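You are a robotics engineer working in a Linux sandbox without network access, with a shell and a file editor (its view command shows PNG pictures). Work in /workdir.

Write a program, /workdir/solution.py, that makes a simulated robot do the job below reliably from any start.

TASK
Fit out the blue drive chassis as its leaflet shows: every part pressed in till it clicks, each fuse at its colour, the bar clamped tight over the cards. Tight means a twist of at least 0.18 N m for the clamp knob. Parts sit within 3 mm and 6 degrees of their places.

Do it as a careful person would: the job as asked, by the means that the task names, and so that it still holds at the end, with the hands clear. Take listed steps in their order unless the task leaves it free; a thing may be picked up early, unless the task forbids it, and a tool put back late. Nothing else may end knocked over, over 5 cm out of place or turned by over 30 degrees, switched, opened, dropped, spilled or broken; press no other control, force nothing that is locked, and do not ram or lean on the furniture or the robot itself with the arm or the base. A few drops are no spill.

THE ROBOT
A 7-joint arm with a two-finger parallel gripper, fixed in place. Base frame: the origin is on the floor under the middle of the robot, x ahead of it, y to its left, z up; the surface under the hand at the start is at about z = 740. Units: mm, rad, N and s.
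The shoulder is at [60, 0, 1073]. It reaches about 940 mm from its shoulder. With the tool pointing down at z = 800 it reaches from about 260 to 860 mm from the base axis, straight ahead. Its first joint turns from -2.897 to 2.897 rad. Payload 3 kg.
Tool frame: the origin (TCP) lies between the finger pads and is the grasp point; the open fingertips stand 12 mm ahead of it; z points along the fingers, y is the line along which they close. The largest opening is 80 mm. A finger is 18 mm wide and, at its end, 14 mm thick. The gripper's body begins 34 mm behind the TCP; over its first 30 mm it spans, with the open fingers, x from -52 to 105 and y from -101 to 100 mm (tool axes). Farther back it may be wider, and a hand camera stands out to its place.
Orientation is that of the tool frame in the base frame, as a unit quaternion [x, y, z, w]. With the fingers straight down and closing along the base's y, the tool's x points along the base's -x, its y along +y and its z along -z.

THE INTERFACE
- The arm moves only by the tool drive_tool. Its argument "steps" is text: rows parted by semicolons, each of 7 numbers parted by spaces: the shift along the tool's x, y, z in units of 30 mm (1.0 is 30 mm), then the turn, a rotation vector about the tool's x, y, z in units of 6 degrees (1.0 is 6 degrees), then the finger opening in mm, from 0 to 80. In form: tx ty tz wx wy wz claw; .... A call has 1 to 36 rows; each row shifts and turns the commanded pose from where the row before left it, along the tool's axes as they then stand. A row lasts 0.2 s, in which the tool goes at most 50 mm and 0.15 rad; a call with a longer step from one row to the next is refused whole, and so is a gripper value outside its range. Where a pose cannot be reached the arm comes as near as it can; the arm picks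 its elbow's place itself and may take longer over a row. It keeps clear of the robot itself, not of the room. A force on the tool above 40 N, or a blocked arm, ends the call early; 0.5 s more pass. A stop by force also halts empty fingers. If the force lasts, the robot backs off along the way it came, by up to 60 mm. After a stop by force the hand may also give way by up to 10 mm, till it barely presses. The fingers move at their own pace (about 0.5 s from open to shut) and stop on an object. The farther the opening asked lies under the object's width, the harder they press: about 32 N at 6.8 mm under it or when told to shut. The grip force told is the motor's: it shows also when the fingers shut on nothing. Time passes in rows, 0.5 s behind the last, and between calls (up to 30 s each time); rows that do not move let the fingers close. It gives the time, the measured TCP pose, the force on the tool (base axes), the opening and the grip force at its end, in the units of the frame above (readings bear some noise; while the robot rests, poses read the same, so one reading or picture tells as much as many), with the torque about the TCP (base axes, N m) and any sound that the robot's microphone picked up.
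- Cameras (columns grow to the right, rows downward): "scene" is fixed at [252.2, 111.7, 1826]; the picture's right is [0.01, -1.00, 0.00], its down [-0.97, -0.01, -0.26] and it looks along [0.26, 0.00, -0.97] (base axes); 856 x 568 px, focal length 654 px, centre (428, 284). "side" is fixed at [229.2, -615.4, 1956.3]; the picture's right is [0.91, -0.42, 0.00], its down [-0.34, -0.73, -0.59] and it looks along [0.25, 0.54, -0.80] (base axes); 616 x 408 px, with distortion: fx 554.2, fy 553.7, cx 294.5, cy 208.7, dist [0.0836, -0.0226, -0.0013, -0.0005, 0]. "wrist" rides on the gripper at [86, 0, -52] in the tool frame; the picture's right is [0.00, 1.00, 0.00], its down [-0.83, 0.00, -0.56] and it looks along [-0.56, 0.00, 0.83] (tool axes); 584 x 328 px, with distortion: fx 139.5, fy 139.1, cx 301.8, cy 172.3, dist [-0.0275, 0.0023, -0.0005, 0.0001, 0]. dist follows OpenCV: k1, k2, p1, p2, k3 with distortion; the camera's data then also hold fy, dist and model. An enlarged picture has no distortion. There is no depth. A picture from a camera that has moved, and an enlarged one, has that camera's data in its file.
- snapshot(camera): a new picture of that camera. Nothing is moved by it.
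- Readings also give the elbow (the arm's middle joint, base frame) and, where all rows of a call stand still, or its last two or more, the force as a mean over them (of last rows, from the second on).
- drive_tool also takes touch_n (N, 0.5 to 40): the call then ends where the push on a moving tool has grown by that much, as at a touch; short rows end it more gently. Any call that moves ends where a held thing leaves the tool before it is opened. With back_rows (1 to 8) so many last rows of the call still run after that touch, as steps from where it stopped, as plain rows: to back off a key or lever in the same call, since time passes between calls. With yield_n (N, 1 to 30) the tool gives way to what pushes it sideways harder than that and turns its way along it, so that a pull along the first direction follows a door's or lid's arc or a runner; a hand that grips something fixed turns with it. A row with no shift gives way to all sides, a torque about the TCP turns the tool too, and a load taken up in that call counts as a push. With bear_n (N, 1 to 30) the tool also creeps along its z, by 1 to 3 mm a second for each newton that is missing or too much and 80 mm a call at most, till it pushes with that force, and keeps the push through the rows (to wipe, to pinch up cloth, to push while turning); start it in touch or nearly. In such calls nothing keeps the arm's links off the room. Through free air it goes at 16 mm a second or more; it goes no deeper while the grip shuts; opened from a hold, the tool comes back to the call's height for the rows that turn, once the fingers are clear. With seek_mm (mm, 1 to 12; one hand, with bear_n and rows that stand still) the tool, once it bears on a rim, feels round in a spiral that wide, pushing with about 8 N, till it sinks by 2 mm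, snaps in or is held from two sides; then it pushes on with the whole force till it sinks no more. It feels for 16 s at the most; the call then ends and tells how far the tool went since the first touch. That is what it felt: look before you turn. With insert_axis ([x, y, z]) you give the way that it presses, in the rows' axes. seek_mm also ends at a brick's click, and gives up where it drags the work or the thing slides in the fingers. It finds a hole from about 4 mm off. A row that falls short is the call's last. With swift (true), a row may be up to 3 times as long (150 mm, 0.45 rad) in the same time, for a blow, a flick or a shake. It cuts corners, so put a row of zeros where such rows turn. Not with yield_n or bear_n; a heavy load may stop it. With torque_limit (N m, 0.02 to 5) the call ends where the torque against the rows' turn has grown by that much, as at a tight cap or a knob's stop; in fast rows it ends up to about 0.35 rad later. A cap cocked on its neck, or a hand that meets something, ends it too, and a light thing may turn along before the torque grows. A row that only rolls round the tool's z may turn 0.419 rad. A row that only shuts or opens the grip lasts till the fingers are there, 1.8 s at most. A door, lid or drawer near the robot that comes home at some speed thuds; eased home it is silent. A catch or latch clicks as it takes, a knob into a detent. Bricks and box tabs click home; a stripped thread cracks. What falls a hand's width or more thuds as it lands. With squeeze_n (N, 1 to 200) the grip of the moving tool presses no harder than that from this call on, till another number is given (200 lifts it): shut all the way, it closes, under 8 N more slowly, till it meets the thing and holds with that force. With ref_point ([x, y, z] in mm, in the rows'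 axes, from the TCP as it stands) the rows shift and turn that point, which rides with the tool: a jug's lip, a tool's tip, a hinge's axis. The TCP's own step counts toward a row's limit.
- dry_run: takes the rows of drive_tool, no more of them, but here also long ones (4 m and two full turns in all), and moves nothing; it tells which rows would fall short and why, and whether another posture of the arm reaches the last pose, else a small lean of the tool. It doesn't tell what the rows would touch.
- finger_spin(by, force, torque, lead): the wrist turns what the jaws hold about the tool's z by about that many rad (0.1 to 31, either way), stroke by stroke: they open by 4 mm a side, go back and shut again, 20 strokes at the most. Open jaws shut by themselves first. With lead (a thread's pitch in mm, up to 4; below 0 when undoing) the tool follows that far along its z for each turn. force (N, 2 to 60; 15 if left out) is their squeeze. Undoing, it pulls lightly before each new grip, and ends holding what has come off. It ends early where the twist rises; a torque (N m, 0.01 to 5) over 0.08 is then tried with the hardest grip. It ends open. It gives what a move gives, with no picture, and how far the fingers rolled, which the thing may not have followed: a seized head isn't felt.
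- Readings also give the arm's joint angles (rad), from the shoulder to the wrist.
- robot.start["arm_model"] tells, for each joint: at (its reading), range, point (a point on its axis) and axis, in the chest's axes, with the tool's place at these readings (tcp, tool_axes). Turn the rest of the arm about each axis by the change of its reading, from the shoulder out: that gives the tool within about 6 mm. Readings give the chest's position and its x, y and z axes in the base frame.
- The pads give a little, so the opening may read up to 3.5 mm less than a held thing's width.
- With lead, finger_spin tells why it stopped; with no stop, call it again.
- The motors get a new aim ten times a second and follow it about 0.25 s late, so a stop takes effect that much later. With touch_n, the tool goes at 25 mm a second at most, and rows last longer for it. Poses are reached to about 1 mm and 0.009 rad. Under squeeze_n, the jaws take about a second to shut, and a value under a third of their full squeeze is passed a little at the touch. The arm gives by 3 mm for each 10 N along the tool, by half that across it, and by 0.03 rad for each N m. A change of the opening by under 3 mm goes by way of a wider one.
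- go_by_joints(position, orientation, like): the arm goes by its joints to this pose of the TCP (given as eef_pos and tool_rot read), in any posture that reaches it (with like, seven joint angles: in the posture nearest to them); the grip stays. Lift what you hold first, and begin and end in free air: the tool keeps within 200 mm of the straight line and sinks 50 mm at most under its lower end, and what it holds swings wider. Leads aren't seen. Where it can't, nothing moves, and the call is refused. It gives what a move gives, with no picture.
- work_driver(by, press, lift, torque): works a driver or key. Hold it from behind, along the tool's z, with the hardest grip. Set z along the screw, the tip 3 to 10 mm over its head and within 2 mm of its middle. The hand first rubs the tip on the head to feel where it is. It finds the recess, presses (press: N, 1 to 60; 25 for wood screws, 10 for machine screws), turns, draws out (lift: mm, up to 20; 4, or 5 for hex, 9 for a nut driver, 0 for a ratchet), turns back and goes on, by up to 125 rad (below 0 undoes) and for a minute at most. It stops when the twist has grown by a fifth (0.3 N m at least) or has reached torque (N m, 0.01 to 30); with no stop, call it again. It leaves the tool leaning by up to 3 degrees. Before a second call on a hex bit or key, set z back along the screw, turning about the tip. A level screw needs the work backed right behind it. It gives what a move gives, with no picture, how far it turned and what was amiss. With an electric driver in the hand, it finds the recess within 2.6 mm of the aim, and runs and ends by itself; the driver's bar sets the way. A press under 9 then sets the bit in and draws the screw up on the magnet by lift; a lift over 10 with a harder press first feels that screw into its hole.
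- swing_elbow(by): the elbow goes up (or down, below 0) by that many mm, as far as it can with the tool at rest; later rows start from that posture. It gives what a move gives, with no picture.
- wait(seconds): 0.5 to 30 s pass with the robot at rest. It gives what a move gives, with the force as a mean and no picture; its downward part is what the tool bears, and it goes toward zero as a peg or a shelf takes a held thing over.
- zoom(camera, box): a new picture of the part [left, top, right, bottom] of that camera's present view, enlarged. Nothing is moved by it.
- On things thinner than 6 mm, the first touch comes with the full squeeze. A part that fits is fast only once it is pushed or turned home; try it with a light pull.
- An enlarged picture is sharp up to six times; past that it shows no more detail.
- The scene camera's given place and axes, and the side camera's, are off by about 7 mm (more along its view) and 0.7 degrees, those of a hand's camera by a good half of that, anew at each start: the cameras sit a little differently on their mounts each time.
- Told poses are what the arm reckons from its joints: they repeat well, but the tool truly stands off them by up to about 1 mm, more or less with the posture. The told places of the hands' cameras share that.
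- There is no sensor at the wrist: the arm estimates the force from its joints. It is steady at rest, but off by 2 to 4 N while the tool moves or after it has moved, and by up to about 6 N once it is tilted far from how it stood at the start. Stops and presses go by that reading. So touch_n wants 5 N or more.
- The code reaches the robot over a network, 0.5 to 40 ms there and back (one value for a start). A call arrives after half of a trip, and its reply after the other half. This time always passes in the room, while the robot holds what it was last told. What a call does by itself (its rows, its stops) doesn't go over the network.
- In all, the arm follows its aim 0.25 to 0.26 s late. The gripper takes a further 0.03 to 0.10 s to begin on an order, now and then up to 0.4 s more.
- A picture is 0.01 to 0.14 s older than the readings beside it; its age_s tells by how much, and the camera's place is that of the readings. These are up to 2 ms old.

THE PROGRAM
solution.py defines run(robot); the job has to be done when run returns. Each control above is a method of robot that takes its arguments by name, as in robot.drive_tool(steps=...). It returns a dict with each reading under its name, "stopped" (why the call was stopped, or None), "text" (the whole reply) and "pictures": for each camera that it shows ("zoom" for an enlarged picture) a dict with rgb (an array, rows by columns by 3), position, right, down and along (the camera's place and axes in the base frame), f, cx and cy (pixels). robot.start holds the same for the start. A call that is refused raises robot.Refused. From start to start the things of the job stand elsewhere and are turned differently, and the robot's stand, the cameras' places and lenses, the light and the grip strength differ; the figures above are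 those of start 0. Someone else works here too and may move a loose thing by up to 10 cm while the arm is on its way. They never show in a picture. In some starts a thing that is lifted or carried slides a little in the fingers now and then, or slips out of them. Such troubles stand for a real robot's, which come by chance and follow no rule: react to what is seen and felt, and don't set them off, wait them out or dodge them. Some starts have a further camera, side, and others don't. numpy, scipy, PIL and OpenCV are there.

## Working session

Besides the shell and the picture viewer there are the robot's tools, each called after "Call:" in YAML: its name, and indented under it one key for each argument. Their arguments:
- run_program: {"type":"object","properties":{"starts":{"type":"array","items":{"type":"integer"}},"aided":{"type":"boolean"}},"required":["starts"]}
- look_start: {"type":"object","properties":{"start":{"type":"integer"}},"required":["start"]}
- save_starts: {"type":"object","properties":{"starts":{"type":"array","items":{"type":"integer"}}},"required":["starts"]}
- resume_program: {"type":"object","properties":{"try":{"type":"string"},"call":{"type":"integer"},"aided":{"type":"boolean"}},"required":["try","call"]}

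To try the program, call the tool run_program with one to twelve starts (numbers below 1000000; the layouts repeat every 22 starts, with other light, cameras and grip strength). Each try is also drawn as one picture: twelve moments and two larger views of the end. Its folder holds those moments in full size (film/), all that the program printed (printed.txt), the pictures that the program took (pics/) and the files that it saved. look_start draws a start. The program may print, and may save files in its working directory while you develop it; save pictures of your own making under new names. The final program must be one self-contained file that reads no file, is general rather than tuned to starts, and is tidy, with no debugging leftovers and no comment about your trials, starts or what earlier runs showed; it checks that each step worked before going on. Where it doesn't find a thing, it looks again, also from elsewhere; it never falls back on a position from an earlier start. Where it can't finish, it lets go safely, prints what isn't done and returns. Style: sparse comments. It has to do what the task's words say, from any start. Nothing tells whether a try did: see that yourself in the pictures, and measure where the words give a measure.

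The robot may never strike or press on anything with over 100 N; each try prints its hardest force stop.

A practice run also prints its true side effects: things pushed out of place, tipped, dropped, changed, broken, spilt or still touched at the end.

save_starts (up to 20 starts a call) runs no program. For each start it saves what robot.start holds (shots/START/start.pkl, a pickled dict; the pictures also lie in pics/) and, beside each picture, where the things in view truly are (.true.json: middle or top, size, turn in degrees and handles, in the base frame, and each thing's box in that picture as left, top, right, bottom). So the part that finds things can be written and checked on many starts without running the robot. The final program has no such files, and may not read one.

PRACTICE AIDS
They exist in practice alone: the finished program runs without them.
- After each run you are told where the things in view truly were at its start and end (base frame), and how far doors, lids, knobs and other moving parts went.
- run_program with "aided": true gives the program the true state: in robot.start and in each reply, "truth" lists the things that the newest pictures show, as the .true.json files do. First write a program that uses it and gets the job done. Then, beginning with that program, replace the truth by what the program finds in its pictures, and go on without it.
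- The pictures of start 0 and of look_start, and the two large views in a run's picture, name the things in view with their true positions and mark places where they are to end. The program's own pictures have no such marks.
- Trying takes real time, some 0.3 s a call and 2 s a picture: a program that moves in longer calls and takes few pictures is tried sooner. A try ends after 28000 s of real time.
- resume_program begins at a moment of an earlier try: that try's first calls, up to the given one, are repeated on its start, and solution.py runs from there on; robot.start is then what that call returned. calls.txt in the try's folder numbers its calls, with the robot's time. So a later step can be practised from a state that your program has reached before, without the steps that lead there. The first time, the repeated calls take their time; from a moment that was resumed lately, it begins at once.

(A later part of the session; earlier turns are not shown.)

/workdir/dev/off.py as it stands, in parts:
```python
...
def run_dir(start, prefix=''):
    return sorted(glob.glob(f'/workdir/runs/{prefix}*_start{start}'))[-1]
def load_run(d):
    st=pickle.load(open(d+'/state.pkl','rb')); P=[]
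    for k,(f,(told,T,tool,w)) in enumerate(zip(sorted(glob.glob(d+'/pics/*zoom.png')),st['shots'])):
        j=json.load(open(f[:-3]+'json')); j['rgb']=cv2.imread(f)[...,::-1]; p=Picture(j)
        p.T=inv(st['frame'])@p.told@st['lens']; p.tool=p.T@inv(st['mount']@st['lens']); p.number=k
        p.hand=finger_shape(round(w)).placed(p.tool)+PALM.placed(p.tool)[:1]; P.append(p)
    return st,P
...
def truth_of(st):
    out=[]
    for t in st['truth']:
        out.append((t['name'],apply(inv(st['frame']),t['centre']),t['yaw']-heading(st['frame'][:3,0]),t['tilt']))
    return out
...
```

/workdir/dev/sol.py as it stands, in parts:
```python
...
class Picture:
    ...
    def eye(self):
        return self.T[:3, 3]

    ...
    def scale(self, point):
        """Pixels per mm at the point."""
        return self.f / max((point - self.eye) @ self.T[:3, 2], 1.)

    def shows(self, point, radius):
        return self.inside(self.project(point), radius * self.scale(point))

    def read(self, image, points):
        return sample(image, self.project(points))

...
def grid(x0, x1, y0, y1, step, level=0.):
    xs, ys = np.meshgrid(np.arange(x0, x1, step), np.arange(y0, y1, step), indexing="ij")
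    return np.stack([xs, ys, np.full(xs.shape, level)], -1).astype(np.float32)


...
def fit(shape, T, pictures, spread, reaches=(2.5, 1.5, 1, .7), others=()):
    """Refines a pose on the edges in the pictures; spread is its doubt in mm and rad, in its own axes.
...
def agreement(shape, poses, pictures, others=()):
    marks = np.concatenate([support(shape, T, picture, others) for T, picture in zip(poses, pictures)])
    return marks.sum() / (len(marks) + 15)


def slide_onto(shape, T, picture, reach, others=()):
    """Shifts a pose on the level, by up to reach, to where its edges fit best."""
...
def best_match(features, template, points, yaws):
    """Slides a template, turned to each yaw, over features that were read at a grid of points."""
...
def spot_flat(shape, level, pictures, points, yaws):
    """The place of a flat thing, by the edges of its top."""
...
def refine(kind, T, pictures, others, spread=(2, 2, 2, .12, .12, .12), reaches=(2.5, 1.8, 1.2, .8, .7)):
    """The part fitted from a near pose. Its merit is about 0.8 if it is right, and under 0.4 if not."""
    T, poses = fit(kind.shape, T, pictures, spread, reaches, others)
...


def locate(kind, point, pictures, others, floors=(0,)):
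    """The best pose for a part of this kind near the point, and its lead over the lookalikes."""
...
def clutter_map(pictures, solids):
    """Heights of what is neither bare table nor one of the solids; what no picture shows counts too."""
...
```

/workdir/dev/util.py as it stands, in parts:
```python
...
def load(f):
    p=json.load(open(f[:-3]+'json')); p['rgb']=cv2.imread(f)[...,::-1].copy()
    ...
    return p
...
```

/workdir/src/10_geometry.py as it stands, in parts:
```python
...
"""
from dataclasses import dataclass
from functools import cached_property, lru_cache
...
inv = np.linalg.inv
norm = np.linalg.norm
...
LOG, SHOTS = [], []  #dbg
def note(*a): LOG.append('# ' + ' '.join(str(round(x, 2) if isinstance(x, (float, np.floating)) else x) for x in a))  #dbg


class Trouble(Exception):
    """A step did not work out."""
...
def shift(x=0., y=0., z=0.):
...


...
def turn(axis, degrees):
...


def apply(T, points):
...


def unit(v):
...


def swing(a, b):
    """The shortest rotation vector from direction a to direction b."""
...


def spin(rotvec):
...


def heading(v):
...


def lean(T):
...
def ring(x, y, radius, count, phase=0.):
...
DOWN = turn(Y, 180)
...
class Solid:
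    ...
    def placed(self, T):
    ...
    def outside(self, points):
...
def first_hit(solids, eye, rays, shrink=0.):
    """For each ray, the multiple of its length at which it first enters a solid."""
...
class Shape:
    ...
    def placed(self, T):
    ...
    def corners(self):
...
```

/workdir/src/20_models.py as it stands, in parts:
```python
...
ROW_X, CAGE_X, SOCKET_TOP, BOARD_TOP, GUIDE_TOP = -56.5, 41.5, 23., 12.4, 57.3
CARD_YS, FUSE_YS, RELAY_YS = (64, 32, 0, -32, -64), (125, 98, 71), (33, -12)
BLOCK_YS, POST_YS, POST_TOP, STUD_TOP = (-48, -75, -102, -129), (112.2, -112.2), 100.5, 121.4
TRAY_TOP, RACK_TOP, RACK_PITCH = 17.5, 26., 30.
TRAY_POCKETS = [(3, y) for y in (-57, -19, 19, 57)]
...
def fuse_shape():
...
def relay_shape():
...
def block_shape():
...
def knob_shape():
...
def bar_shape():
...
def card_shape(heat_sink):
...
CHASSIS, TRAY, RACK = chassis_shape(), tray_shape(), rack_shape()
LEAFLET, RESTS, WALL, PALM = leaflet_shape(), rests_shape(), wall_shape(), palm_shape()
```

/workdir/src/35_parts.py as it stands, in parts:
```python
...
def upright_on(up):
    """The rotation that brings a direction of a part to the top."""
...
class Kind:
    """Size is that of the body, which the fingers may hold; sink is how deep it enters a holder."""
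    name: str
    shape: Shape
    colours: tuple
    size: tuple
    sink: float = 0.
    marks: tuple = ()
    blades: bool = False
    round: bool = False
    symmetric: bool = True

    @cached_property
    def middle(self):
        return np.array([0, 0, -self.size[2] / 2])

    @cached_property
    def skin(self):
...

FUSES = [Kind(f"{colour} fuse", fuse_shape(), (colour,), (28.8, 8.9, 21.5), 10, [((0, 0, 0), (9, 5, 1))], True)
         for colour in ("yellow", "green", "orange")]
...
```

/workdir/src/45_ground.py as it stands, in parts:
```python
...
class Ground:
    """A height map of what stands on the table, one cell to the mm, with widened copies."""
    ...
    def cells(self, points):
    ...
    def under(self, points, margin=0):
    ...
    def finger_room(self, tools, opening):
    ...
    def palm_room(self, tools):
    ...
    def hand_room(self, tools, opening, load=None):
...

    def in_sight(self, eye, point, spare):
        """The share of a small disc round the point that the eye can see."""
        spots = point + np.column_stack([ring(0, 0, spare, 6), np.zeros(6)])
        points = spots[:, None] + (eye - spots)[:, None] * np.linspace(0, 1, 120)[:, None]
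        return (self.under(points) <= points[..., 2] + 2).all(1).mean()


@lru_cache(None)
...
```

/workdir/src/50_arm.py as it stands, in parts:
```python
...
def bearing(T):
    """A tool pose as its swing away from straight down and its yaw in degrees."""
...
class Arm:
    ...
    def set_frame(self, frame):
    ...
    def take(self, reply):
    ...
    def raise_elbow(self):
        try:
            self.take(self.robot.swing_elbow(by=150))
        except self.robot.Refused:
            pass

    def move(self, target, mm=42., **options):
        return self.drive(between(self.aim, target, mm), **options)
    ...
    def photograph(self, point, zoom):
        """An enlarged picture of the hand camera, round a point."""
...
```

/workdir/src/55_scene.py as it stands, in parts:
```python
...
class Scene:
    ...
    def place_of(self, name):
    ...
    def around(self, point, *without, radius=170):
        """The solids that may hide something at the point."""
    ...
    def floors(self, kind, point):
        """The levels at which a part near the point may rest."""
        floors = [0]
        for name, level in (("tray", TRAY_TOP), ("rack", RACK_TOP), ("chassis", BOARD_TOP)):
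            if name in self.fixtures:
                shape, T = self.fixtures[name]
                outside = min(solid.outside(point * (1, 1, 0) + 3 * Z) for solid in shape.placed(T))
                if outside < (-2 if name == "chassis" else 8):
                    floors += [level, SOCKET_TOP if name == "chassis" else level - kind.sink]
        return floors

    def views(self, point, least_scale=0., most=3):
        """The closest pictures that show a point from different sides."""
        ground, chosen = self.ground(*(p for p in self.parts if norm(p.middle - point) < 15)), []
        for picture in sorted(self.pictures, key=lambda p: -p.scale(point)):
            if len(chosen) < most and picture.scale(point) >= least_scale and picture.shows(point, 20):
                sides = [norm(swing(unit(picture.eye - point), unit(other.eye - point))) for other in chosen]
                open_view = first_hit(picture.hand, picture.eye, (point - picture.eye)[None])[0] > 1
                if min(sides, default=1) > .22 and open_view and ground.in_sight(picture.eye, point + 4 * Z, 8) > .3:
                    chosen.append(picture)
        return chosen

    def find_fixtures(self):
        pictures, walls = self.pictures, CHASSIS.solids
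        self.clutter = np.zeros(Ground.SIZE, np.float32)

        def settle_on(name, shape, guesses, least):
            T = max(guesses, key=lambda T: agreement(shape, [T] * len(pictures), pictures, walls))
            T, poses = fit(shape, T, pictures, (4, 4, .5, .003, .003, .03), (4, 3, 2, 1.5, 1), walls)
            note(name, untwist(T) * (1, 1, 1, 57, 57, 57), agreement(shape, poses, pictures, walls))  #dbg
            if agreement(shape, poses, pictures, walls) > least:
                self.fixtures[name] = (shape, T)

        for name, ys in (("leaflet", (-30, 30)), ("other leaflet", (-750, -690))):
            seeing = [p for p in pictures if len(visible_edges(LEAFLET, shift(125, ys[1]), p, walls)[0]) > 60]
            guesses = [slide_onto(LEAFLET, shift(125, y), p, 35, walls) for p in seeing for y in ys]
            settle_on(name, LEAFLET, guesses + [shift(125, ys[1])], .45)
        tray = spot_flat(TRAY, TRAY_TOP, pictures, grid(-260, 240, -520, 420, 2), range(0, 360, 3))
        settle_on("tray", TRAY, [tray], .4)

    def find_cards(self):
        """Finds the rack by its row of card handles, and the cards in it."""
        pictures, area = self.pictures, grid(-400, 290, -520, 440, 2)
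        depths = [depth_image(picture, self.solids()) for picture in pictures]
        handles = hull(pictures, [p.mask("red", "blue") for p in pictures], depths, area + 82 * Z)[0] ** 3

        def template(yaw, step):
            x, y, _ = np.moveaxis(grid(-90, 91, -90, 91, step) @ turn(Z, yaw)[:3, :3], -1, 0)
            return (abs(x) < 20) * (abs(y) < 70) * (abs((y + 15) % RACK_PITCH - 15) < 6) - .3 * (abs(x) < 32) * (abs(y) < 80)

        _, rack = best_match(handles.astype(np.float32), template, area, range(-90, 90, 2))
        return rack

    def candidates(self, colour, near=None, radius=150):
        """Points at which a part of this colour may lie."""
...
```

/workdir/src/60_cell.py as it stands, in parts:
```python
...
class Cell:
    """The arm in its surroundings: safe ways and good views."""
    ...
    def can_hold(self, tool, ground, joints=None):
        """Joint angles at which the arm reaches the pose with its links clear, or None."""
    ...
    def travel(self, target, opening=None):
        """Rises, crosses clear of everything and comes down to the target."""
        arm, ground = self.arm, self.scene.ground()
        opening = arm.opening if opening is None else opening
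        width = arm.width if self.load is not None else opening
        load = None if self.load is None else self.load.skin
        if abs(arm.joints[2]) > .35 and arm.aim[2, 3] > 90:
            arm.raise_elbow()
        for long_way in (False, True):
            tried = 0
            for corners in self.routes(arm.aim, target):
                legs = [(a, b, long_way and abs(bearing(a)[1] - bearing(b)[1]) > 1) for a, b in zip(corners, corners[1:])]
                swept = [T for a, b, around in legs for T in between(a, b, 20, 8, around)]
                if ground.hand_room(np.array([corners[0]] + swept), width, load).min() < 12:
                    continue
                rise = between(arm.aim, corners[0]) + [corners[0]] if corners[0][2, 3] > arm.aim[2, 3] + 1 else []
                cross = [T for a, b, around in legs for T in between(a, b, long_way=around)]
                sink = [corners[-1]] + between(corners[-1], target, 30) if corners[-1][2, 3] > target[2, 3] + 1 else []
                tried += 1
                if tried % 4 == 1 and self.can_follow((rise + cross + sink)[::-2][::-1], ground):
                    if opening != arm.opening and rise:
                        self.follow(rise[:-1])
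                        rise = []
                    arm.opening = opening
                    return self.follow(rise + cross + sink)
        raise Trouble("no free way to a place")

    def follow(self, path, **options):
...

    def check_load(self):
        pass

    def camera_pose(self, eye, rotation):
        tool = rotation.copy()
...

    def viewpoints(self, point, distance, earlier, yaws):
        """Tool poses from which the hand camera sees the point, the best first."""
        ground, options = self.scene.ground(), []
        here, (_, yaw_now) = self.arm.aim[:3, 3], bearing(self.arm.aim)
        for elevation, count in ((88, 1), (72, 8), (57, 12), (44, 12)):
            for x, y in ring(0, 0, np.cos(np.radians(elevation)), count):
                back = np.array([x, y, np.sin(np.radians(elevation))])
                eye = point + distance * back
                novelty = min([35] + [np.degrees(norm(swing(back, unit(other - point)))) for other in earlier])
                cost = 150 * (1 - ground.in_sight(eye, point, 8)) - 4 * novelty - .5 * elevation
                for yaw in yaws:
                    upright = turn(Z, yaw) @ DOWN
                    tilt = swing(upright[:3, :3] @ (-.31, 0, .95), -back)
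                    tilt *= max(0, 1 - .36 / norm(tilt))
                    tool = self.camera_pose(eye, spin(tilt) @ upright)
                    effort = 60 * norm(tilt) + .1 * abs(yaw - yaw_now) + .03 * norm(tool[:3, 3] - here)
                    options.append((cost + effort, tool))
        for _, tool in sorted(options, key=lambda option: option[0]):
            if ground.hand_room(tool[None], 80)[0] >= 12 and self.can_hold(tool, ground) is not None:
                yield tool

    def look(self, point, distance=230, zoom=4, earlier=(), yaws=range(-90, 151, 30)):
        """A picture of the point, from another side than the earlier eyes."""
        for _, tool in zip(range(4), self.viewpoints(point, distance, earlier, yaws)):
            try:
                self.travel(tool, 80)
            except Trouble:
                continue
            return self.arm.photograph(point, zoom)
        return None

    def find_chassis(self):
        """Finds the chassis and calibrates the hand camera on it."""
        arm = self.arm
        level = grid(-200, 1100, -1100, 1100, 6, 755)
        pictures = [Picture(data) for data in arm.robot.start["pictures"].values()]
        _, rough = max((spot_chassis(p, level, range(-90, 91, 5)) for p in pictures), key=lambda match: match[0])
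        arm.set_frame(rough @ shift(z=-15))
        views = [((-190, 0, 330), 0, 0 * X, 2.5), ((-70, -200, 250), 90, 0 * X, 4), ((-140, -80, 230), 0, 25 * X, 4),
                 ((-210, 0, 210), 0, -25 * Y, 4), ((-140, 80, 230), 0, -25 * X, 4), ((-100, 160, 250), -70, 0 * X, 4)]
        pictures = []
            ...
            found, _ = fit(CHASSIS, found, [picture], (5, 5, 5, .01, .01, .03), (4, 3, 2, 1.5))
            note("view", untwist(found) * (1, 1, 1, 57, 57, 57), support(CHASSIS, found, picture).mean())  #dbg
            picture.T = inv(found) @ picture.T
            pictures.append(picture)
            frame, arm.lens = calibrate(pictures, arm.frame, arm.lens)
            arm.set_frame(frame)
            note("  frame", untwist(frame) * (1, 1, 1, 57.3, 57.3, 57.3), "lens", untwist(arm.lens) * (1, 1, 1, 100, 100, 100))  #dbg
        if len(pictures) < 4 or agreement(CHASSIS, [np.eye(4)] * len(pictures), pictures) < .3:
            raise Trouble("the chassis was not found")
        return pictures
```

View /workdir/pics/a.png

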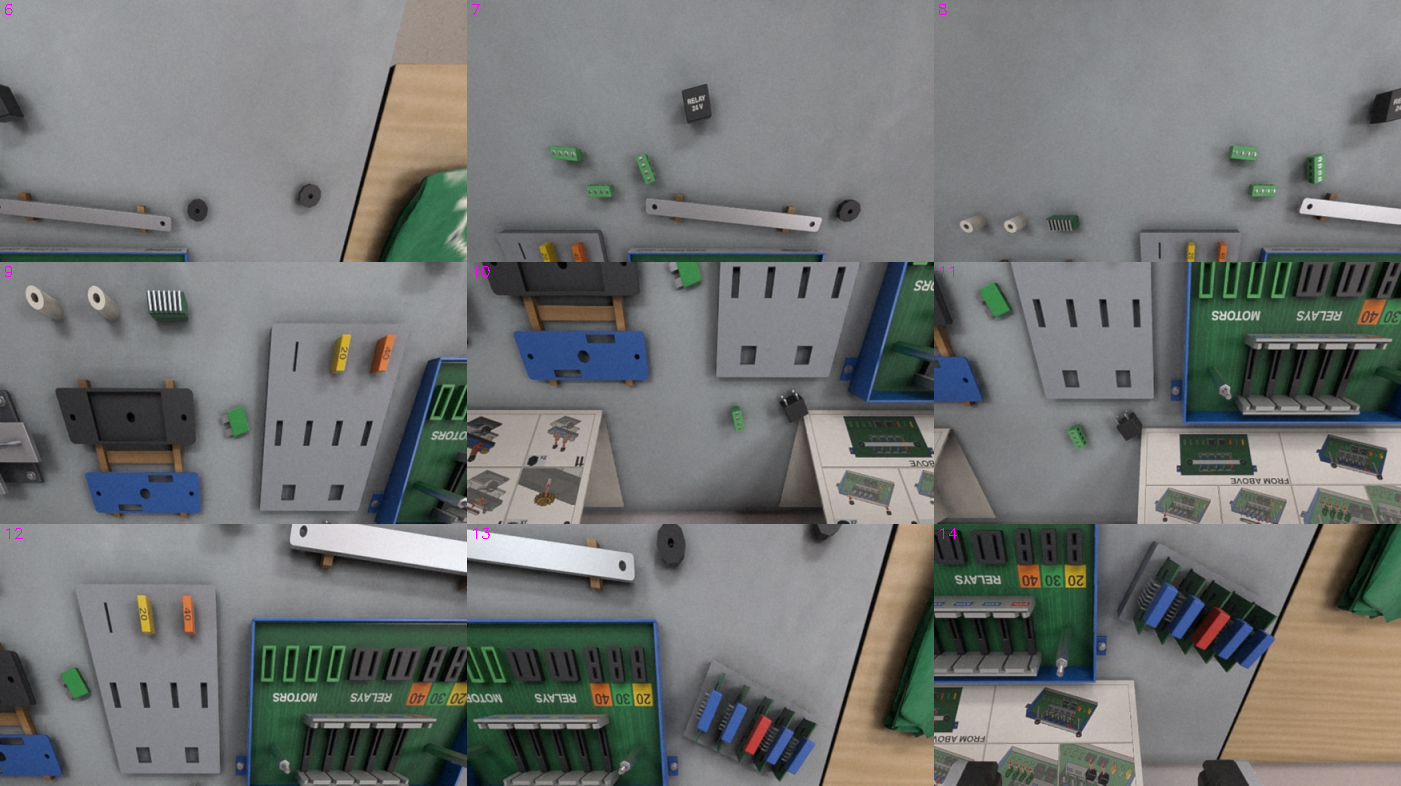

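```bash
cd /workdir && python3 - <<'EOF'
import re
def sub(path, old, new, count=1):
    s=open(path).read(); assert old in s, (path, old); open(path,'w').write(s.replace(old,new,count))
# sight lines by solids
sub('src/45_ground.py', '''
    def in_sight(self, eye, point, spare):
        """The share of a small disc round the point that the eye can see."""
        spots = point + np.column_stack([ring(0, 0, spare, 6), np.zeros(6)])
        points = spots[:, None] + (eye - spots)[:, None] * np.linspace(0, 1, 120)[:, None]
        return (self.under(points) <= points[..., 2] + 2).all(1).mean()
''', '')
s=open('src/55_scene.py').read()
a=s.index('    def views('); b=s.index('    def find_fixtures')
s=s[:a]+'''    def in_sight(self, eyes, point):
        """For each eye, the share of a small disc round the point that it sees."""
        solids = self.around(point, *(part for part in self.parts if norm(part.middle - point) < 15))
        spots = point + np.column_stack([ring(0, 0, 8, 6), np.full(6, 3)])
        return np.mean([first_hit(solids, spot, np.reshape(eyes, (-1, 3)) - spot) > 1 for spot in spots], 0)

    def views(self, point, most, least_scale=0.):
        """The closest pictures that show a point from different sides."""
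        pictures = [p for p in self.pictures if p.scale(point) >= least_scale and p.shows(point, 20)]
        pictures.sort(key=lambda p: -p.scale(point))
        chosen = []
        for picture, share in zip(pictures, self.in_sight([p.eye for p in pictures], point)):
            apart = all(norm(swing(unit(picture.eye - point), unit(other.eye - point))) > .22 for other in chosen)
            if apart and share > .3 and first_hit(picture.hand, picture.eye, (point - picture.eye)[None])[0] > 1:
                chosen.append(picture)
        return chosen[:most]

'''+s[b:]
s=s.replace('''    def find_cards(self):
        """Finds the rack by its row of card handles, and the cards in it."""''','''    def spot_rack(self):
        """The rack's rough place, by its row of card handles."""''')
s=s.replace('''        _, rack = best_match(handles.astype(np.float32), template, area, range(-90, 90, 2))
        return rack
''','''        return best_match(handles.astype(np.float32), template, area, range(-90, 90, 2))[1]
''')
s=s.replace("        self.clutter = np.zeros(Ground.SIZE, np.float32)\n\n","\n")
open('src/55_scene.py','w').write(s)

s=open('src/60_cell.py').read()
a=s.index('    def viewpoints('); b=s.index('    def find_chassis')
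s=s[:a]+'''    def viewpoints(self, point, distance, earlier, yaws):
        """Tool poses from which the hand camera sees the point, the best first."""
        ground, options = self.scene.ground(), []
        here, (_, yaw_now) = self.arm.aim[:3, 3], bearing(self.arm.aim)
        backs = np.array([(x, y, np.sin(elevation)) for elevation, count in ((1.54, 1), (1.26, 8), (1, 12), (.77, 12))
                          for x, y in ring(0, 0, np.cos(elevation), count)])
        for back, share in zip(backs, self.scene.in_sight(point + distance * backs, point)):
            novelty = min([.6] + [norm(swing(back, unit(eye - point))) for eye in earlier])
            cost = -150 * share - 230 * novelty - 29 * np.arcsin(back[2])
            for yaw in yaws:
                upright = turn(Z, yaw) @ DOWN
                tilt = swing(upright[:3, :3] @ (-.31, 0, .95), -back)
                tilt *= max(0, 1 - .36 / norm(tilt))
                tool = self.camera_pose(point + distance * back, spin(tilt) @ upright)
                options.append((cost + 60 * norm(tilt) + .1 * abs(yaw - yaw_now) + .03 * norm(tool[:3, 3] - here), tool))
        for _, tool in sorted(options, key=lambda option: option[0]):
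            if ground.hand_room(tool[None], 80)[0] >= 12 and self.can_hold(tool, ground) is not None:
                yield tool

    def look(self, point, distance=230, zoom=4, earlier=(), yaws=range(-90, 151, 30)):
        """A picture of the point, from another side than the earlier eyes."""
        for _, tool in zip(range(4), self.viewpoints(point, distance, earlier, yaws)):
            with suppress(Trouble):
                self.travel(tool, 80)
                self.scene.pictures.append(self.arm.photograph(point, zoom))
                return self.scene.pictures[-1]
        return None

    def views(self, point, count=3, distance=230, zoom=4):
        """Close pictures of a point from several sides; takes those that are missing."""
        tried = []
        while len(tried) <= count:
            found = self.scene.views(point, count, 95 * zoom / distance)
            picture = len(found) < count and self.look(point, distance, zoom, tried + [p.eye for p in found])
            if not picture:
                break
            tried.append(picture.eye)
        return self.scene.views(point, count)

'''+s[b:]
s=s.replace("return self.follow(rise + cross + sink)","return self.follow(rise + cross + sink + [target] * 2)")
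s=s.replace('''            raise Trouble("the chassis was not found")
        return pictures
''','''            raise Trouble("the chassis was not found")
        self.scene.pictures = pictures
''')
s=s.replace('''    def check_load(self):
        pass
''','''    def check_load(self):
        if self.load is not None and self.arm.width < min(self.load.kind.size) - 4:
            raise Trouble(f"the {self.load.kind.name} slipped out of the fingers")
''')
s=s.replace("load = None if self.load is None else self.load.skin","load = None if self.load is None else apply(inv(self.load.grasp), self.load.kind.skin)")
open('src/60_cell.py','w').write(s)
sub('src/10_geometry.py','from dataclasses import','from contextlib import suppress\nfrom dataclasses import')
sub('src/50_arm.py','''        try:
            self.take(self.robot.swing_elbow(by=150))
        except self.robot.Refused:
            pass
''','''        with suppress(self.robot.Refused):
            self.take(self.robot.swing_elbow(by=150))
''')
s=open('src/35_parts.py').read()
s=s.replace('''    """Size is that of the body, which the fingers may hold; sink is how deep it enters a holder."""
''','''    """Size is that of the body, which the fingers may hold; sink is how deep it enters a holder.

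    Set down upright on the level, it rights itself from a lean of up to steady degrees.
    """
''')
s=s.replace("    blades: bool = False\n","    steady: float = 0.\n    blades: bool = False\n")
a=s.index('FUSES = [')
s=s[:a]+'''FUSES = [Kind(f"{colour} fuse", fuse_shape(), (colour,), (28.8, 8.9, 21.5), 10, [((0, 0, 0), (9, 5, 1))], blades=True)
         for colour in ("yellow", "green", "orange")]
RELAY = Kind("relay", relay_shape(), ("dark",), (27.8, 27.8, 26), 9.5,
             [((x, 0, 0), (4.6, 18, 1)) for x in (-3.7, 3.7)], steady=12, blades=True)
BLOCK = Kind("terminal block", block_shape(), ("green",), (30.9, 13, 18.8), 9.2,
             [((x, 0, z), size) for x in (-11.4, -3.8, 3.8, 11.4) for z, size in ((0, (5, 5, 1)), (-8.9, (4.5, 14, 6.2)))],
             steady=5)
KNOB = Kind("knob", knob_shape(), ("dark",), (27.6, 27.6, 12), 4, [((0, 0, 0), (5.5, 5.5, 1))], steady=15, round=True)
BAR = Kind("bar", bar_shape(), (), (248, 20, 8), 21, steady=10)
MAIN_CARD = Kind("main card", card_shape(False), ("red", "green"), (40, 11.8, 18.3), 42, symmetric=False)
AXIS_CARD = Kind("axis card", card_shape(True), ("blue", "green"), (40, 11.8, 18.3), 42, symmetric=False)
CARDS, SMALL_PARTS = [MAIN_CARD, AXIS_CARD], [*FUSES, RELAY, BLOCK, KNOB]

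SEATS = [(kind, shift(CAGE_X, y, 99)) for kind, y in zip([MAIN_CARD] + 4 * [AXIS_CARD], CARD_YS)]
SEATS += [(kind, shift(ROW_X, y, 44.6)) for kind, y in zip(FUSES, FUSE_YS)]
SEATS += [(RELAY, shift(ROW_X, y, 49)) for y in RELAY_YS] + [(BLOCK, shift(ROW_X, y, 42)) for y in BLOCK_YS]
SEATS += [(BAR, shift(CAGE_X, 0, 108.4) @ turn(Z, 90))] + [(KNOB, shift(CAGE_X, y, 125.3)) for y in POST_YS]


@dataclass(eq=False)
class Part:
    """A part at pose T; while it is held, grasp is the tool's pose in its frame."""
    kind: Kind
    T: np.ndarray
    merit: float = 0.
    fitted: bool = False
    doubted: bool = False
    grasp: np.ndarray = None

    @property
    def middle(self):
        return apply(self.T, self.kind.middle)

    @property
    def solids(self):
        return self.kind.shape.placed(self.T)
'''
open('src/35_parts.py','w').write(s)
sub('src/55_scene.py','''floors += [level, SOCKET_TOP if name == "chassis" else level - kind.sink]''','''floors += [level, SOCKET_TOP if name == "chassis" else max(level - kind.sink, 0)]''')
EOF
cat > src/65_finder.py <<'EOF'
class Finder:
    """Keeps the scene's list of parts true."""
    SURVEY = ((-240, 220), (-240, -40), (-240, -300), (-60, -380), (110, -360), (80, -170), (-60, -170), (-60, 200), (90, 250))
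    SURE, LIKELY = .55, .36

    def __init__(self, cell):
        self.cell, self.scene = cell, cell.scene

    def survey(self):
        for x, y in self.SURVEY:
            self.cell.look(np.array([x, y, 0.]), 390, 2.4, yaws=[0])

    def take_stock(self):
        scene = self.scene
        self.survey()
        overview = list(scene.pictures)
        scene.find_fixtures()
        self.find_cards()
        scene.clutter = clutter_map(overview, scene.solids())
        if self.find_bar():
            scene.fixtures["rests"] = (RESTS, scene.parts[-1].T)
        self.search(SMALL_PARTS)
        scene.clutter = clutter_map(overview, scene.solids())

    def missing(self, kind):
        return sum(wanted is kind for wanted, _ in SEATS) - sum(part.kind is kind for part in self.scene.parts)

    def add(self, part):
        note("found", part.kind.name, part.middle, "up", part.T[2, :3], "yaw", heading(part.T[:3, 0]), "merit", part.merit)  #dbg
        self.scene.parts.append(part)
        return part

    def find_cards(self):
        scene, rack = self.scene, self.scene.spot_rack()
        slots = [shift(0, k * RACK_PITCH, RACK_CARD_TOP) for k in range(-2, 3)]
        cards = [solid for slot in slots for solid in AXIS_CARD.shape.placed(rack @ slot)]
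        views = self.cell.views(apply(rack, 60 * Z), 3, 270, 3.2)
        guesses = [slide_onto(RACK, rack @ turn(Z, yaw), picture, 9, cards) for picture in views for yaw in (-3, 0, 3)]
        rack = max([rack] + guesses, key=lambda T: agreement(RACK, [T] * len(views), views, cards))
        rack, _ = fit(RACK, rack, views, (3, 3, .5, .003, .003, .03), (3, 2, 1.5, 1), cards)
        scene.fixtures["rack"] = (RACK, rack)
        cards = [Part(AXIS_CARD, rack @ slot) for slot in slots]
        for card in cards:
            others = RACK.placed(rack) + [solid for other in cards if other is not card for solid in other.solids]
            tries = [refine(kind, card.T @ turned, views, others, (1.5, 1.5, .7, .02, .01, .02))
                     for kind in CARDS for turned in (turn(X, -2), turn(X, 2))]
            best = max(tries, key=lambda part: part.merit)
            if best.merit > .15:
                self.add(best)

    def find_bar(self):
        scene, area = self.scene, grid(-420, 280, -520, 440, 2)
        for level in (20, 8):
            T = spot_flat(BAR.shape, level, scene.pictures, area, range(0, 180, 2))
            T, _ = fit(BAR.shape, T, scene.pictures, (5, 5, 6, .03, .04, .03), (4, 3, 2, 1.5), scene.solids())
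            if self.confirm(Part(BAR, T)):
                return True
        return False

    def confirm(self, guess):
        """Adds a part that stands about where it was thought to."""
        views = self.cell.views(guess.middle, 3, *((270, 2.6) if guess.kind is BAR else ()))
        part = views and refine(guess.kind, guess.T, views, self.scene.around(guess.middle))
        note("confirm", guess.kind.name, guess.middle, part and part.merit)  #dbg
        return part and part.merit > (self.SURE if part.kind in SMALL_PARTS else self.LIKELY) and self.add(part)

    def examine(self, point, kinds):
        """The part that best explains close pictures of a point."""
        scene, best = self.scene, None
        for count in (3, 5):
            views = self.cell.views(point, count)
            if not views:
                break
            tries = [locate(kind, point, views, scene.around(point), scene.floors(kind, point)) for kind in kinds]
            best, lead = max(tries, key=lambda found: found[0].merit)
            note("examine", point, [(p.kind.name, round(p.merit, 2), round(l, 2)) for p, l in tries], [v.number for v in views])  #dbg
            if best.merit < .2 or best.merit > self.SURE and lead > .03:
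                break
            point = best.middle
        return best

    def search(self, kinds, near=None):
        """Examines the spots of the right colours until no part of these kinds is missing."""
        for colour in dict.fromkeys(kind.colours[0] for kind in kinds):
            rivals = [kind for kind in SMALL_PARTS + CARDS if kind.colours[0] == colour]
            wanted, reserve = [kind for kind in kinds if kind in rivals], []
            spots = self.scene.candidates(colour, near)[:sum(map(self.missing, rivals)) + 5]
            note("spots", colour, [(round(s, 2), *p.round().astype(int).tolist()) for s, p in spots])  #dbg
            for _, point in spots:
                if any(map(self.missing, wanted)) and self.is_new(point):
                    part = self.examine(point, rivals)
                    if part and part.merit > self.LIKELY:
                        reserve.append(part)
                        self.accept([part] if part.merit > self.SURE else [])
            self.accept(sorted(reserve, key=lambda part: -part.merit))

    def is_new(self, point):
        return all(part.solids[0].outside(point) > 2 for part in self.scene.parts)

    def accept(self, parts):
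        for part in parts:
            if self.missing(part.kind) and self.is_new(part.middle):
                self.add(part)

    def find_again(self, part):
        """Looks for a part where it was last known, then round about, then all over."""
        kind, point = part.kind, part.middle
        self.scene.parts.remove(part)
        missing = self.missing(kind)
        if self.confirm(part):
            return
        if kind is not BAR:
            found = self.examine(point, [kind])
            self.accept([found] if found and found.merit > self.SURE else [])
        if self.missing(kind) == missing:
            eyes = []
            for _ in range(4):
                picture = self.cell.look(point * (1, 1, 0), 340, 1.9, eyes)
                eyes += [picture.eye] if picture else []
            self.find(kind, point)
        if self.missing(kind) == missing:
            self.survey()
            self.find(kind)

    def find(self, kind, near=None):
        if kind is BAR:
            self.find_bar()
        else:
            self.search([kind], near)


EOF
cat > src/70_planner.py <<'EOF'
# ---------------------------------------------------------------- choosing grasps and places

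STEEPEST = 56


@lru_cache(None)
def grasps_of(kind):
    """Tool poses in a part's frame that have both pads on its body, and the risk of losing it in each."""
    pad = grid(-8, 9, -5, 11, 1).reshape(-1, 3)[:, (0, 2, 1)]
    offsets = np.array([shift(x, 0, z) for x in range(-12, 13, 2) for z in range(-22, 3)])
    holds = np.concatenate([turn(Y, angle) @ DOWN @ offsets for angle in range(-180, 180, 5)])
    x, _, z = np.moveaxis(apply(holds, pad).astype(np.float32), -1, 0)
    poses, risks = [], []
    for closing in range(0, 360, 36 if kind.round else 180 if kind is BAR else 90):
        breadth = 9 if kind.round else kind.size[closing % 180 > 0]
        touching = (abs(x) <= breadth / 2) & (abs(z) <= kind.size[2] / 2)
        area = touching.sum(1) + 1e-3
        full = min(200, .9 * area.max())
        risk = 2 * np.maximum(full / area - 1, 0) + .2 * abs((x * touching).sum(1) / area) + .02 * abs(holds[:, 0, 3])
        poses.append(shift(*kind.middle) @ turn(Z, closing) @ holds[area > 35])
        risks.append(risk[area > 35])
    return np.concatenate(poses), np.concatenate(risks)


def spans(kind, grasps):
    """How wide the fingers have to be to pass the body."""
    x, y, z = np.moveaxis(apply(inv(grasps), kind.shape.solids[0].skin(4)), -1, 0)
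    return 2 * (abs(y) * ((abs(x) < 11) & (z < 14))).max(-1)


def steepness(tools):
    return 180 - lean(tools)


def approach(tool):
    """The way up and out of a grasp, between the pads."""
    return unit(Z - tool[2, 1] * tool[:3, 1])


def crowding(ground, tools, openings, care=1.):
    """The risk of touching something in each tool pose, and the fingers' spare room."""
    room, risk = np.full(len(tools), -1), np.full(len(tools), np.inf)
    for opening in np.unique(openings.round()):
        same = openings.round() == opening
        room[same] = ground.finger_room(tools[same], opening)
    palm = ground.palm_room(tools[room >= 0])
    risk[room >= 0] = np.where(palm < 1, np.inf, np.interp(palm, Ground.MARGINS, (0, 12, 6, 3, 1.2, .4, 0)))
    return risk + care * np.interp(room, Ground.MARGINS, (7, 4, 2, 1.2, .5, .2, 0)), room


@dataclass
class Plan:
    """Pick is the tool's pose at the part; place is the part's pose where it is let go."""
    cost: float
    grasp: np.ndarray
    place: np.ndarray
    home: bool
    pick: np.ndarray = None
    opening: float = 0.


class Planner:
    """Finds the safest way to a seat: straight there, or by way of a rest for a better grasp."""
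    DETOUR = 9.

    def __init__(self, cell):
        self.cell, self.scene = cell, cell.scene

    def free_spots(self, ground, near):
        room = cv2.distanceTransform((ground.height < 1).astype(np.uint8), cv2.DIST_L2, 3)
        points = grid(-330, -140, -300, 300, 10).reshape(-1, 3)
        merit = np.minimum(room.take(ground.cells(points)), 110) - .06 * norm(points - near, axis=1)
        for _ in range(3):
            spot = points[merit.argmax()]
            merit[norm(points - spot, axis=1) < 70] = -np.inf
            yield spot

    def holders(self, part):
        """Empty places that keep a part upright, with the part's bottom edge at each."""
        tray, rack = self.scene.place_of("tray"), self.scene.place_of("rack")
        places = []
        if part.kind in FUSES and tray is not None:
            places = [tray @ shift(x, y, TRAY_TOP) for x, y in TRAY_POCKETS]
        if part.kind in CARDS and rack is not None:
            places = [rack @ shift(0, k * RACK_PITCH, RACK_CARD_TOP - part.kind.size[2]) for k in range(-2, 3)]
        others = [solid for other in self.scene.parts if other is not part for solid in other.solids]
        return [T for T in places if all(solid.outside(T[:3, 3]) > 12 for solid in others)]

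    def rests(self, part, ground):
        """Poses in which to set a part down for another grasp, and what each costs."""
        kind, rests = part.kind, []
        for holder, yaw in product(self.holders(part), (0, 180)):
            for angle in (0, 5, -5, 9, -9, 13, -13) if kind in FUSES else (0,):
                T = holder @ turn(Z, yaw) @ shift(z=.08 * abs(angle)) @ turn(X, angle) @ shift(z=kind.size[2])
                rests.append((T, self.DETOUR + (angle / 8) ** 2))
        ways = [(Z, 1 if kind.steady else 3, kind.steady), (-Z, 3, 0)]
        ways += [(up, 2, 12) for up in (Y, -Y)] + [(up, 2 + (kind.steady < 10) / 2, 6) for up in (X, -X)]
        spots = list(self.free_spots(ground, part.middle))
        for up, detours, slack in ways:
            leans = [(X, 0)] + [(axis, share * slack) for axis in (X, Y) for share in (-1, -.5, .5, 1) if slack]
            for axis, angle in leans:
                T = turn(axis, angle) @ upright_on(up) @ shift(*-kind.middle)
                T = shift(z=-apply(T, kind.shape.corners)[:, 2].min()) @ T
                cost = detours * self.DETOUR + 2.5 * (angle / (slack or 1)) ** 2
                rests += [(shift(*spot) @ turn(Z, yaw) @ T, cost + .3 * rank)
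                          for rank, spot in enumerate(spots) for yaw in range(0, 360, 30)]
        return (np.array(column) for column in zip(*rests))

    def can_lift(self, kind, T, ground):
        """Whether the hand could take a part that lies so in the steep grasp that stands it up."""
        if T[2, 2] > .8:
            return True
        top = heading(T[:3, 2])
        tool = shift(*apply(T, kind.middle) * (1, 1, 0) + 17 * Z) @ turn(Z, top) @ turn(Y, 46) @ DOWN
        return ground.hand_room(shift(z=6) @ tool[None], 40)[0] >= 3 and self.cell.can_hold(tool, ground) is not None

    def pair(self, kind, grasps, risks, places, costs, ground, home, usable, bound):
        """The best grasp and place, as (cost, grasp's index, place), or None."""
        raised = shift(z=PROUD.get(kind, 4.) if home else 0) @ places
        tilts = np.degrees(np.arccos(np.clip(-places[:, 2, :3] @ grasps[:, :3, 2].T, -1, 1)))
        lowest = (raised[:, 2] @ np.swapaxes(grasps @ PALM_CORNERS.T, 0, 1).reshape(4, -1)).reshape(*tilts.shape, -1).min(-1)
        floor = costs[:, None] + risks + (tilts / (14 if home else 35)) ** 2
        floor[(tilts > STEEPEST) | (lowest < 1)] = np.inf
        order, best = np.argsort(floor, axis=None)[:min(np.isfinite(floor).sum(), 9000)], None
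        for first in range(0, len(order), 500):
            i, j = np.unravel_index(order[first:first + 500], floor.shape)
            if floor[i[0], j[0]] > bound:
                break
            tools = raised[i] @ grasps[j]
            yaws = np.degrees(np.arctan2(-tools[:, 1, 0], -tools[:, 0, 0]))
            total = floor[i, j] + crowding(ground, tools, spans(kind, grasps[j]) + 2.4, .4 if home else 1)[0]
            total += abs(yaws) / (60 if home else 400)
            for k in np.argsort(total)[:60]:
                if total[k] < bound and usable(j[k]) and self.cell.can_hold(tools[k], ground) is not None:
                    if home or self.can_lift(kind, places[i[k]], ground):
                        best, bound = (total[k], j[k], places[i[k]]), total[k]
        return best

    def place(self, part, seat, grasps, risks, usable=lambda index: True):
        """The best of the grasps with a place to let go at, as (plan, grasp's index)."""
        kind, ground, plan, index = part.kind, self.scene.ground(part), None, None
        if seat is not None:
            period = 36 if kind.round else 180 if kind.symmetric else 360
            seats = np.array([seat @ turn(Z, yaw) for yaw in range(0, 360, period)])
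            found = self.pair(kind, grasps, risks, seats, np.zeros(len(seats)), ground, True, usable, 99)
            if found:
                plan, index = Plan(found[0], grasps[found[1]], found[2], True), found[1]
        if plan is None or plan.cost > self.DETOUR + risks.min() + 3:
            families = {}
            for i in np.argsort(risks):
                families.setdefault(tuple(grasps[i, :3, :3].round(2).ravel()), []).append(i)
            few = np.array([i for members in families.values() for i in members[:7:3]][:400])
            found = self.pair(kind, grasps[few], risks[few], *self.rests(part, ground), ground, False,
                              lambda i: usable(few[i]), plan.cost - 3 if plan else 99)
            if found:
                plan, index = Plan(found[0], grasps[few[found[1]]], found[2], False), few[found[1]]
        return plan, index

    def plan(self, part, seat, turns=(0,), shunned=()):
        """How to take a part and where to let it go. Closing fingers may turn it by the given angles."""
        kind, ground = part.kind, self.scene.ground(part)
        up = np.eye(3)[abs(part.T[2, :3]).argmax()]
        levelling = swing(part.T[:3, :3] @ up * np.sign(part.T[2, :3] @ up), Z)
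        nudges = [np.radians(angle) * Z for angle in turns] + [levelling] * int(norm(levelling) > .03)
        rows = []
        for nudge in nudges:
            grasps, risks = grasps_of(kind)
            nudged = shift(*part.middle) @ spin(nudge) @ shift(*-part.middle) @ part.T
            upright = steepness(nudged @ grasps) < STEEPEST
            grasps, risks = grasps[upright], risks[upright]
            tools = nudged @ grasps
            widths = spans(kind, inv(part.T) @ tools)
            risk, room = crowding(ground, tools, widths + 3)
            risk += risks + (steepness(tools) / 35) ** 2 + 12 * norm(nudge) + 5 * abs(tools[:, 2, 1])
            for tool in shunned:
                risk += 4 * (abs(tools - tool)[:, :3, :3].max((1, 2)) < .2) * (norm((tools - tool)[:, :3, 3], axis=1) < 12)
            rows.append([column[np.isfinite(risk)] for column in (grasps, risk, tools, widths + 3 + np.clip(room, 0, 9))])
        grasps, risks, tools, openings = (np.concatenate(column) for column in zip(*rows))

        @lru_cache(None)
        def usable(i):
            way_in = np.array([shift(*approach(tools[i]) * back) @ tools[i] for back in (6, 15, 30)])
            return ground.finger_room(way_in, openings[i]).min() >= 0 and self.cell.can_hold(tools[i], ground) is not None

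        plan, index = self.place(part, seat, grasps, risks, usable) if len(grasps) else (None, None)
        if plan:
            plan.pick, plan.opening = tools[index], openings[index]
        return plan


PROUD = {BLOCK: 6.5, KNOB: 0.}
PALM_CORNERS = np.column_stack([PALM.corners, np.ones(len(PALM.corners))])[::1]


EOF
sed -i 's/^TRAY_TOP, RACK_TOP, RACK_PITCH = 17.5, 26., 30./TRAY_TOP, RACK_TOP, RACK_PITCH, RACK_CARD_TOP = 17.5, 26., 30., 90./' src/20_models.py
cat > dev/t_stock.py <<'EOF'
from off import *
import sys,re
from multiprocessing import Pool
class Fake:
    class Refused(Exception): pass
    def __init__(s,k): s.start=pickle.load(open(f'/workdir/shots/{k}/start.pkl','rb'))
def cell_of(s,st):
    c=Cell(Fake(s)); c.arm.set_frame(st['frame']); c.arm.lens=st['lens']; return c
def one(s):
    st,P=load_run(run_dir(s,'01[123]')); c=cell_of(s,st); LOG.clear(); t=time.time()
    f=Finder(c); c.scene.pictures=P[:15]; f.survey=lambda:None
    def views(point,count=3,*a):
        keep=c.scene.pictures; c.scene.pictures=P; v=c.scene.views(point,count); c.scene.pictures=keep; return v
    c.views=views
    f.take_stock()
    sc=c.scene; pickle.dump(dict(fix={k:v[1] for k,v in sc.fixtures.items()},parts=[(p.kind.name,p.T,p.merit) for p in sc.parts],clutter=sc.clutter[::4,::4]),open(f'scene{s}.pkl','wb'))
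    open(f'scene{s}.log','w').write('\n'.join(LOG))
    miss=[k.name for k in SMALL_PARTS+CARDS+[BAR] if f.missing(k)]
    bad=[]
    for n,cc,yaw,tilt in truth_of(st):
        n={'clamp knob':'knob','retaining bar':'bar'}.get(n,n)
        d=[norm(apply(p.T,(p.kind.shape.corners.min(0)+p.kind.shape.corners.max(0))/2)-cc) for p in sc.parts if p.kind.name==n]
        if min(d+[999])>(7 if 'axis' in n else 3.5): bad.append((n,round(min(d+[999]),1)))
    return f"{s} t{time.time()-t:.0f} miss {miss} bad {bad} ex {sum('examine' in l for l in LOG)} merits {' '.join('%.0f'%(p.merit*100) for p in sc.parts)}"
if __name__=='__main__':
    for r in Pool(2).imap(one,eval(sys.argv[1])): print(r,flush=True)
EOF
./build.sh dev && cd dev && OMP_NUM_THREADS=1 python3 t_stock.py "range(22)"
```

```text
1785 solution.py
0 t27 miss [] bad [] ex 18 merits 23 44 69 51 68 90 93 83 116 114 118 115 96 71 93 66 71
1 t23 miss [] bad [] ex 13 merits 36 40 76 45 74 86 81 112 114 114 116 100 80 95 75 92 70
2 t25 miss [] bad [] ex 16 merits 46 38 70 31 32 75 92 108 112 111 112 80 96 74 84 88 97
3 t24 miss ['axis card'] bad [('axis card', np.float64(27.9))] ex 16 merits 38 26 17 26 84 94 82 121 116 124 117 66 98 95 84 82
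4 t25 miss [] bad [] ex 14 merits 34 72 69 65 72 83 95 116 116 89 98 79 81 69 72 92 97
5 t24 miss [] bad [('main card', np.float64(4.5)), ('knob', np.float64(4.9))] ex 14 merits 80 54 63 56 57 66 79 64 105 107 109 118 68 56 58 73 85
6 t24 miss [] bad [] ex 15 merits 72 32 74 26 23 76 92 74 114 110 112 108 81 82 79 91 94
7 t27 miss ['main card', 'axis card'] bad [('main card', 999), ('axis card', 999), ('axis card', 999), ('axis card', 999), ('axis card', 999), ('yellow fuse', np.float64(403.8))] ex 17 merits 81 61 111 112 116 88 105 76 80 66 94 89
8 t24 miss ['axis card'] bad [('axis card', np.float64(30.3))] ex 15 merits 30 57 18 73 84 98 114 79 116 115 113 97 88 86 86 96
9 t30 miss ['axis card'] bad [('main card', np.float64(5.0)), ('axis card', np.float64(31.8)), ('terminal block', np.float64(144.0))] ex 20 merits 28 45 28 30 90 90 112 113 75 109 58 89 76 90 78 83
10 t31 miss [] bad [('yellow fuse', np.float64(393.9)), ('terminal block', np.float64(106.4))] ex 18 merits 57 38 57 21 48 87 58 113 113 113 88 52 79 80 76 89 95
11 t24 miss [] bad [] ex 14 merits 57 60 56 43 74 84 97 121 113 112 111 92 83 79 84 95 94
12 t23 miss [] bad [] ex 13 merits 80 42 73 53 49 76 62 82 114 120 100 112 63 89 94 85 83
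13 t30 miss [] bad [('knob', np.float64(240.2))] ex 21 merits 84 77 74 17 66 89 87 112 113 114 113 88 75 84 91 93 55
14 t28 miss ['main card', 'axis card'] bad [('main card', 999), ('axis card', 999), ('axis card', 999), ('axis card', 999), ('axis card', 999), ('green fuse', np.float64(431.3))] ex 18 merits 88 94 116 116 110 65 108 61 83 97 80 83
15 t30 miss ['axis card'] bad [('axis card', np.float64(90.0)), ('axis card', np.float64(60.3)), ('terminal block', np.float64(235.6))] ex 20 merits 22 16 85 86 97 83 114 117 116 58 96 86 83 94 90
Still running in the background as job /tmp/bash_jobs.1000/e1b401213f3a (pid 3545).
```

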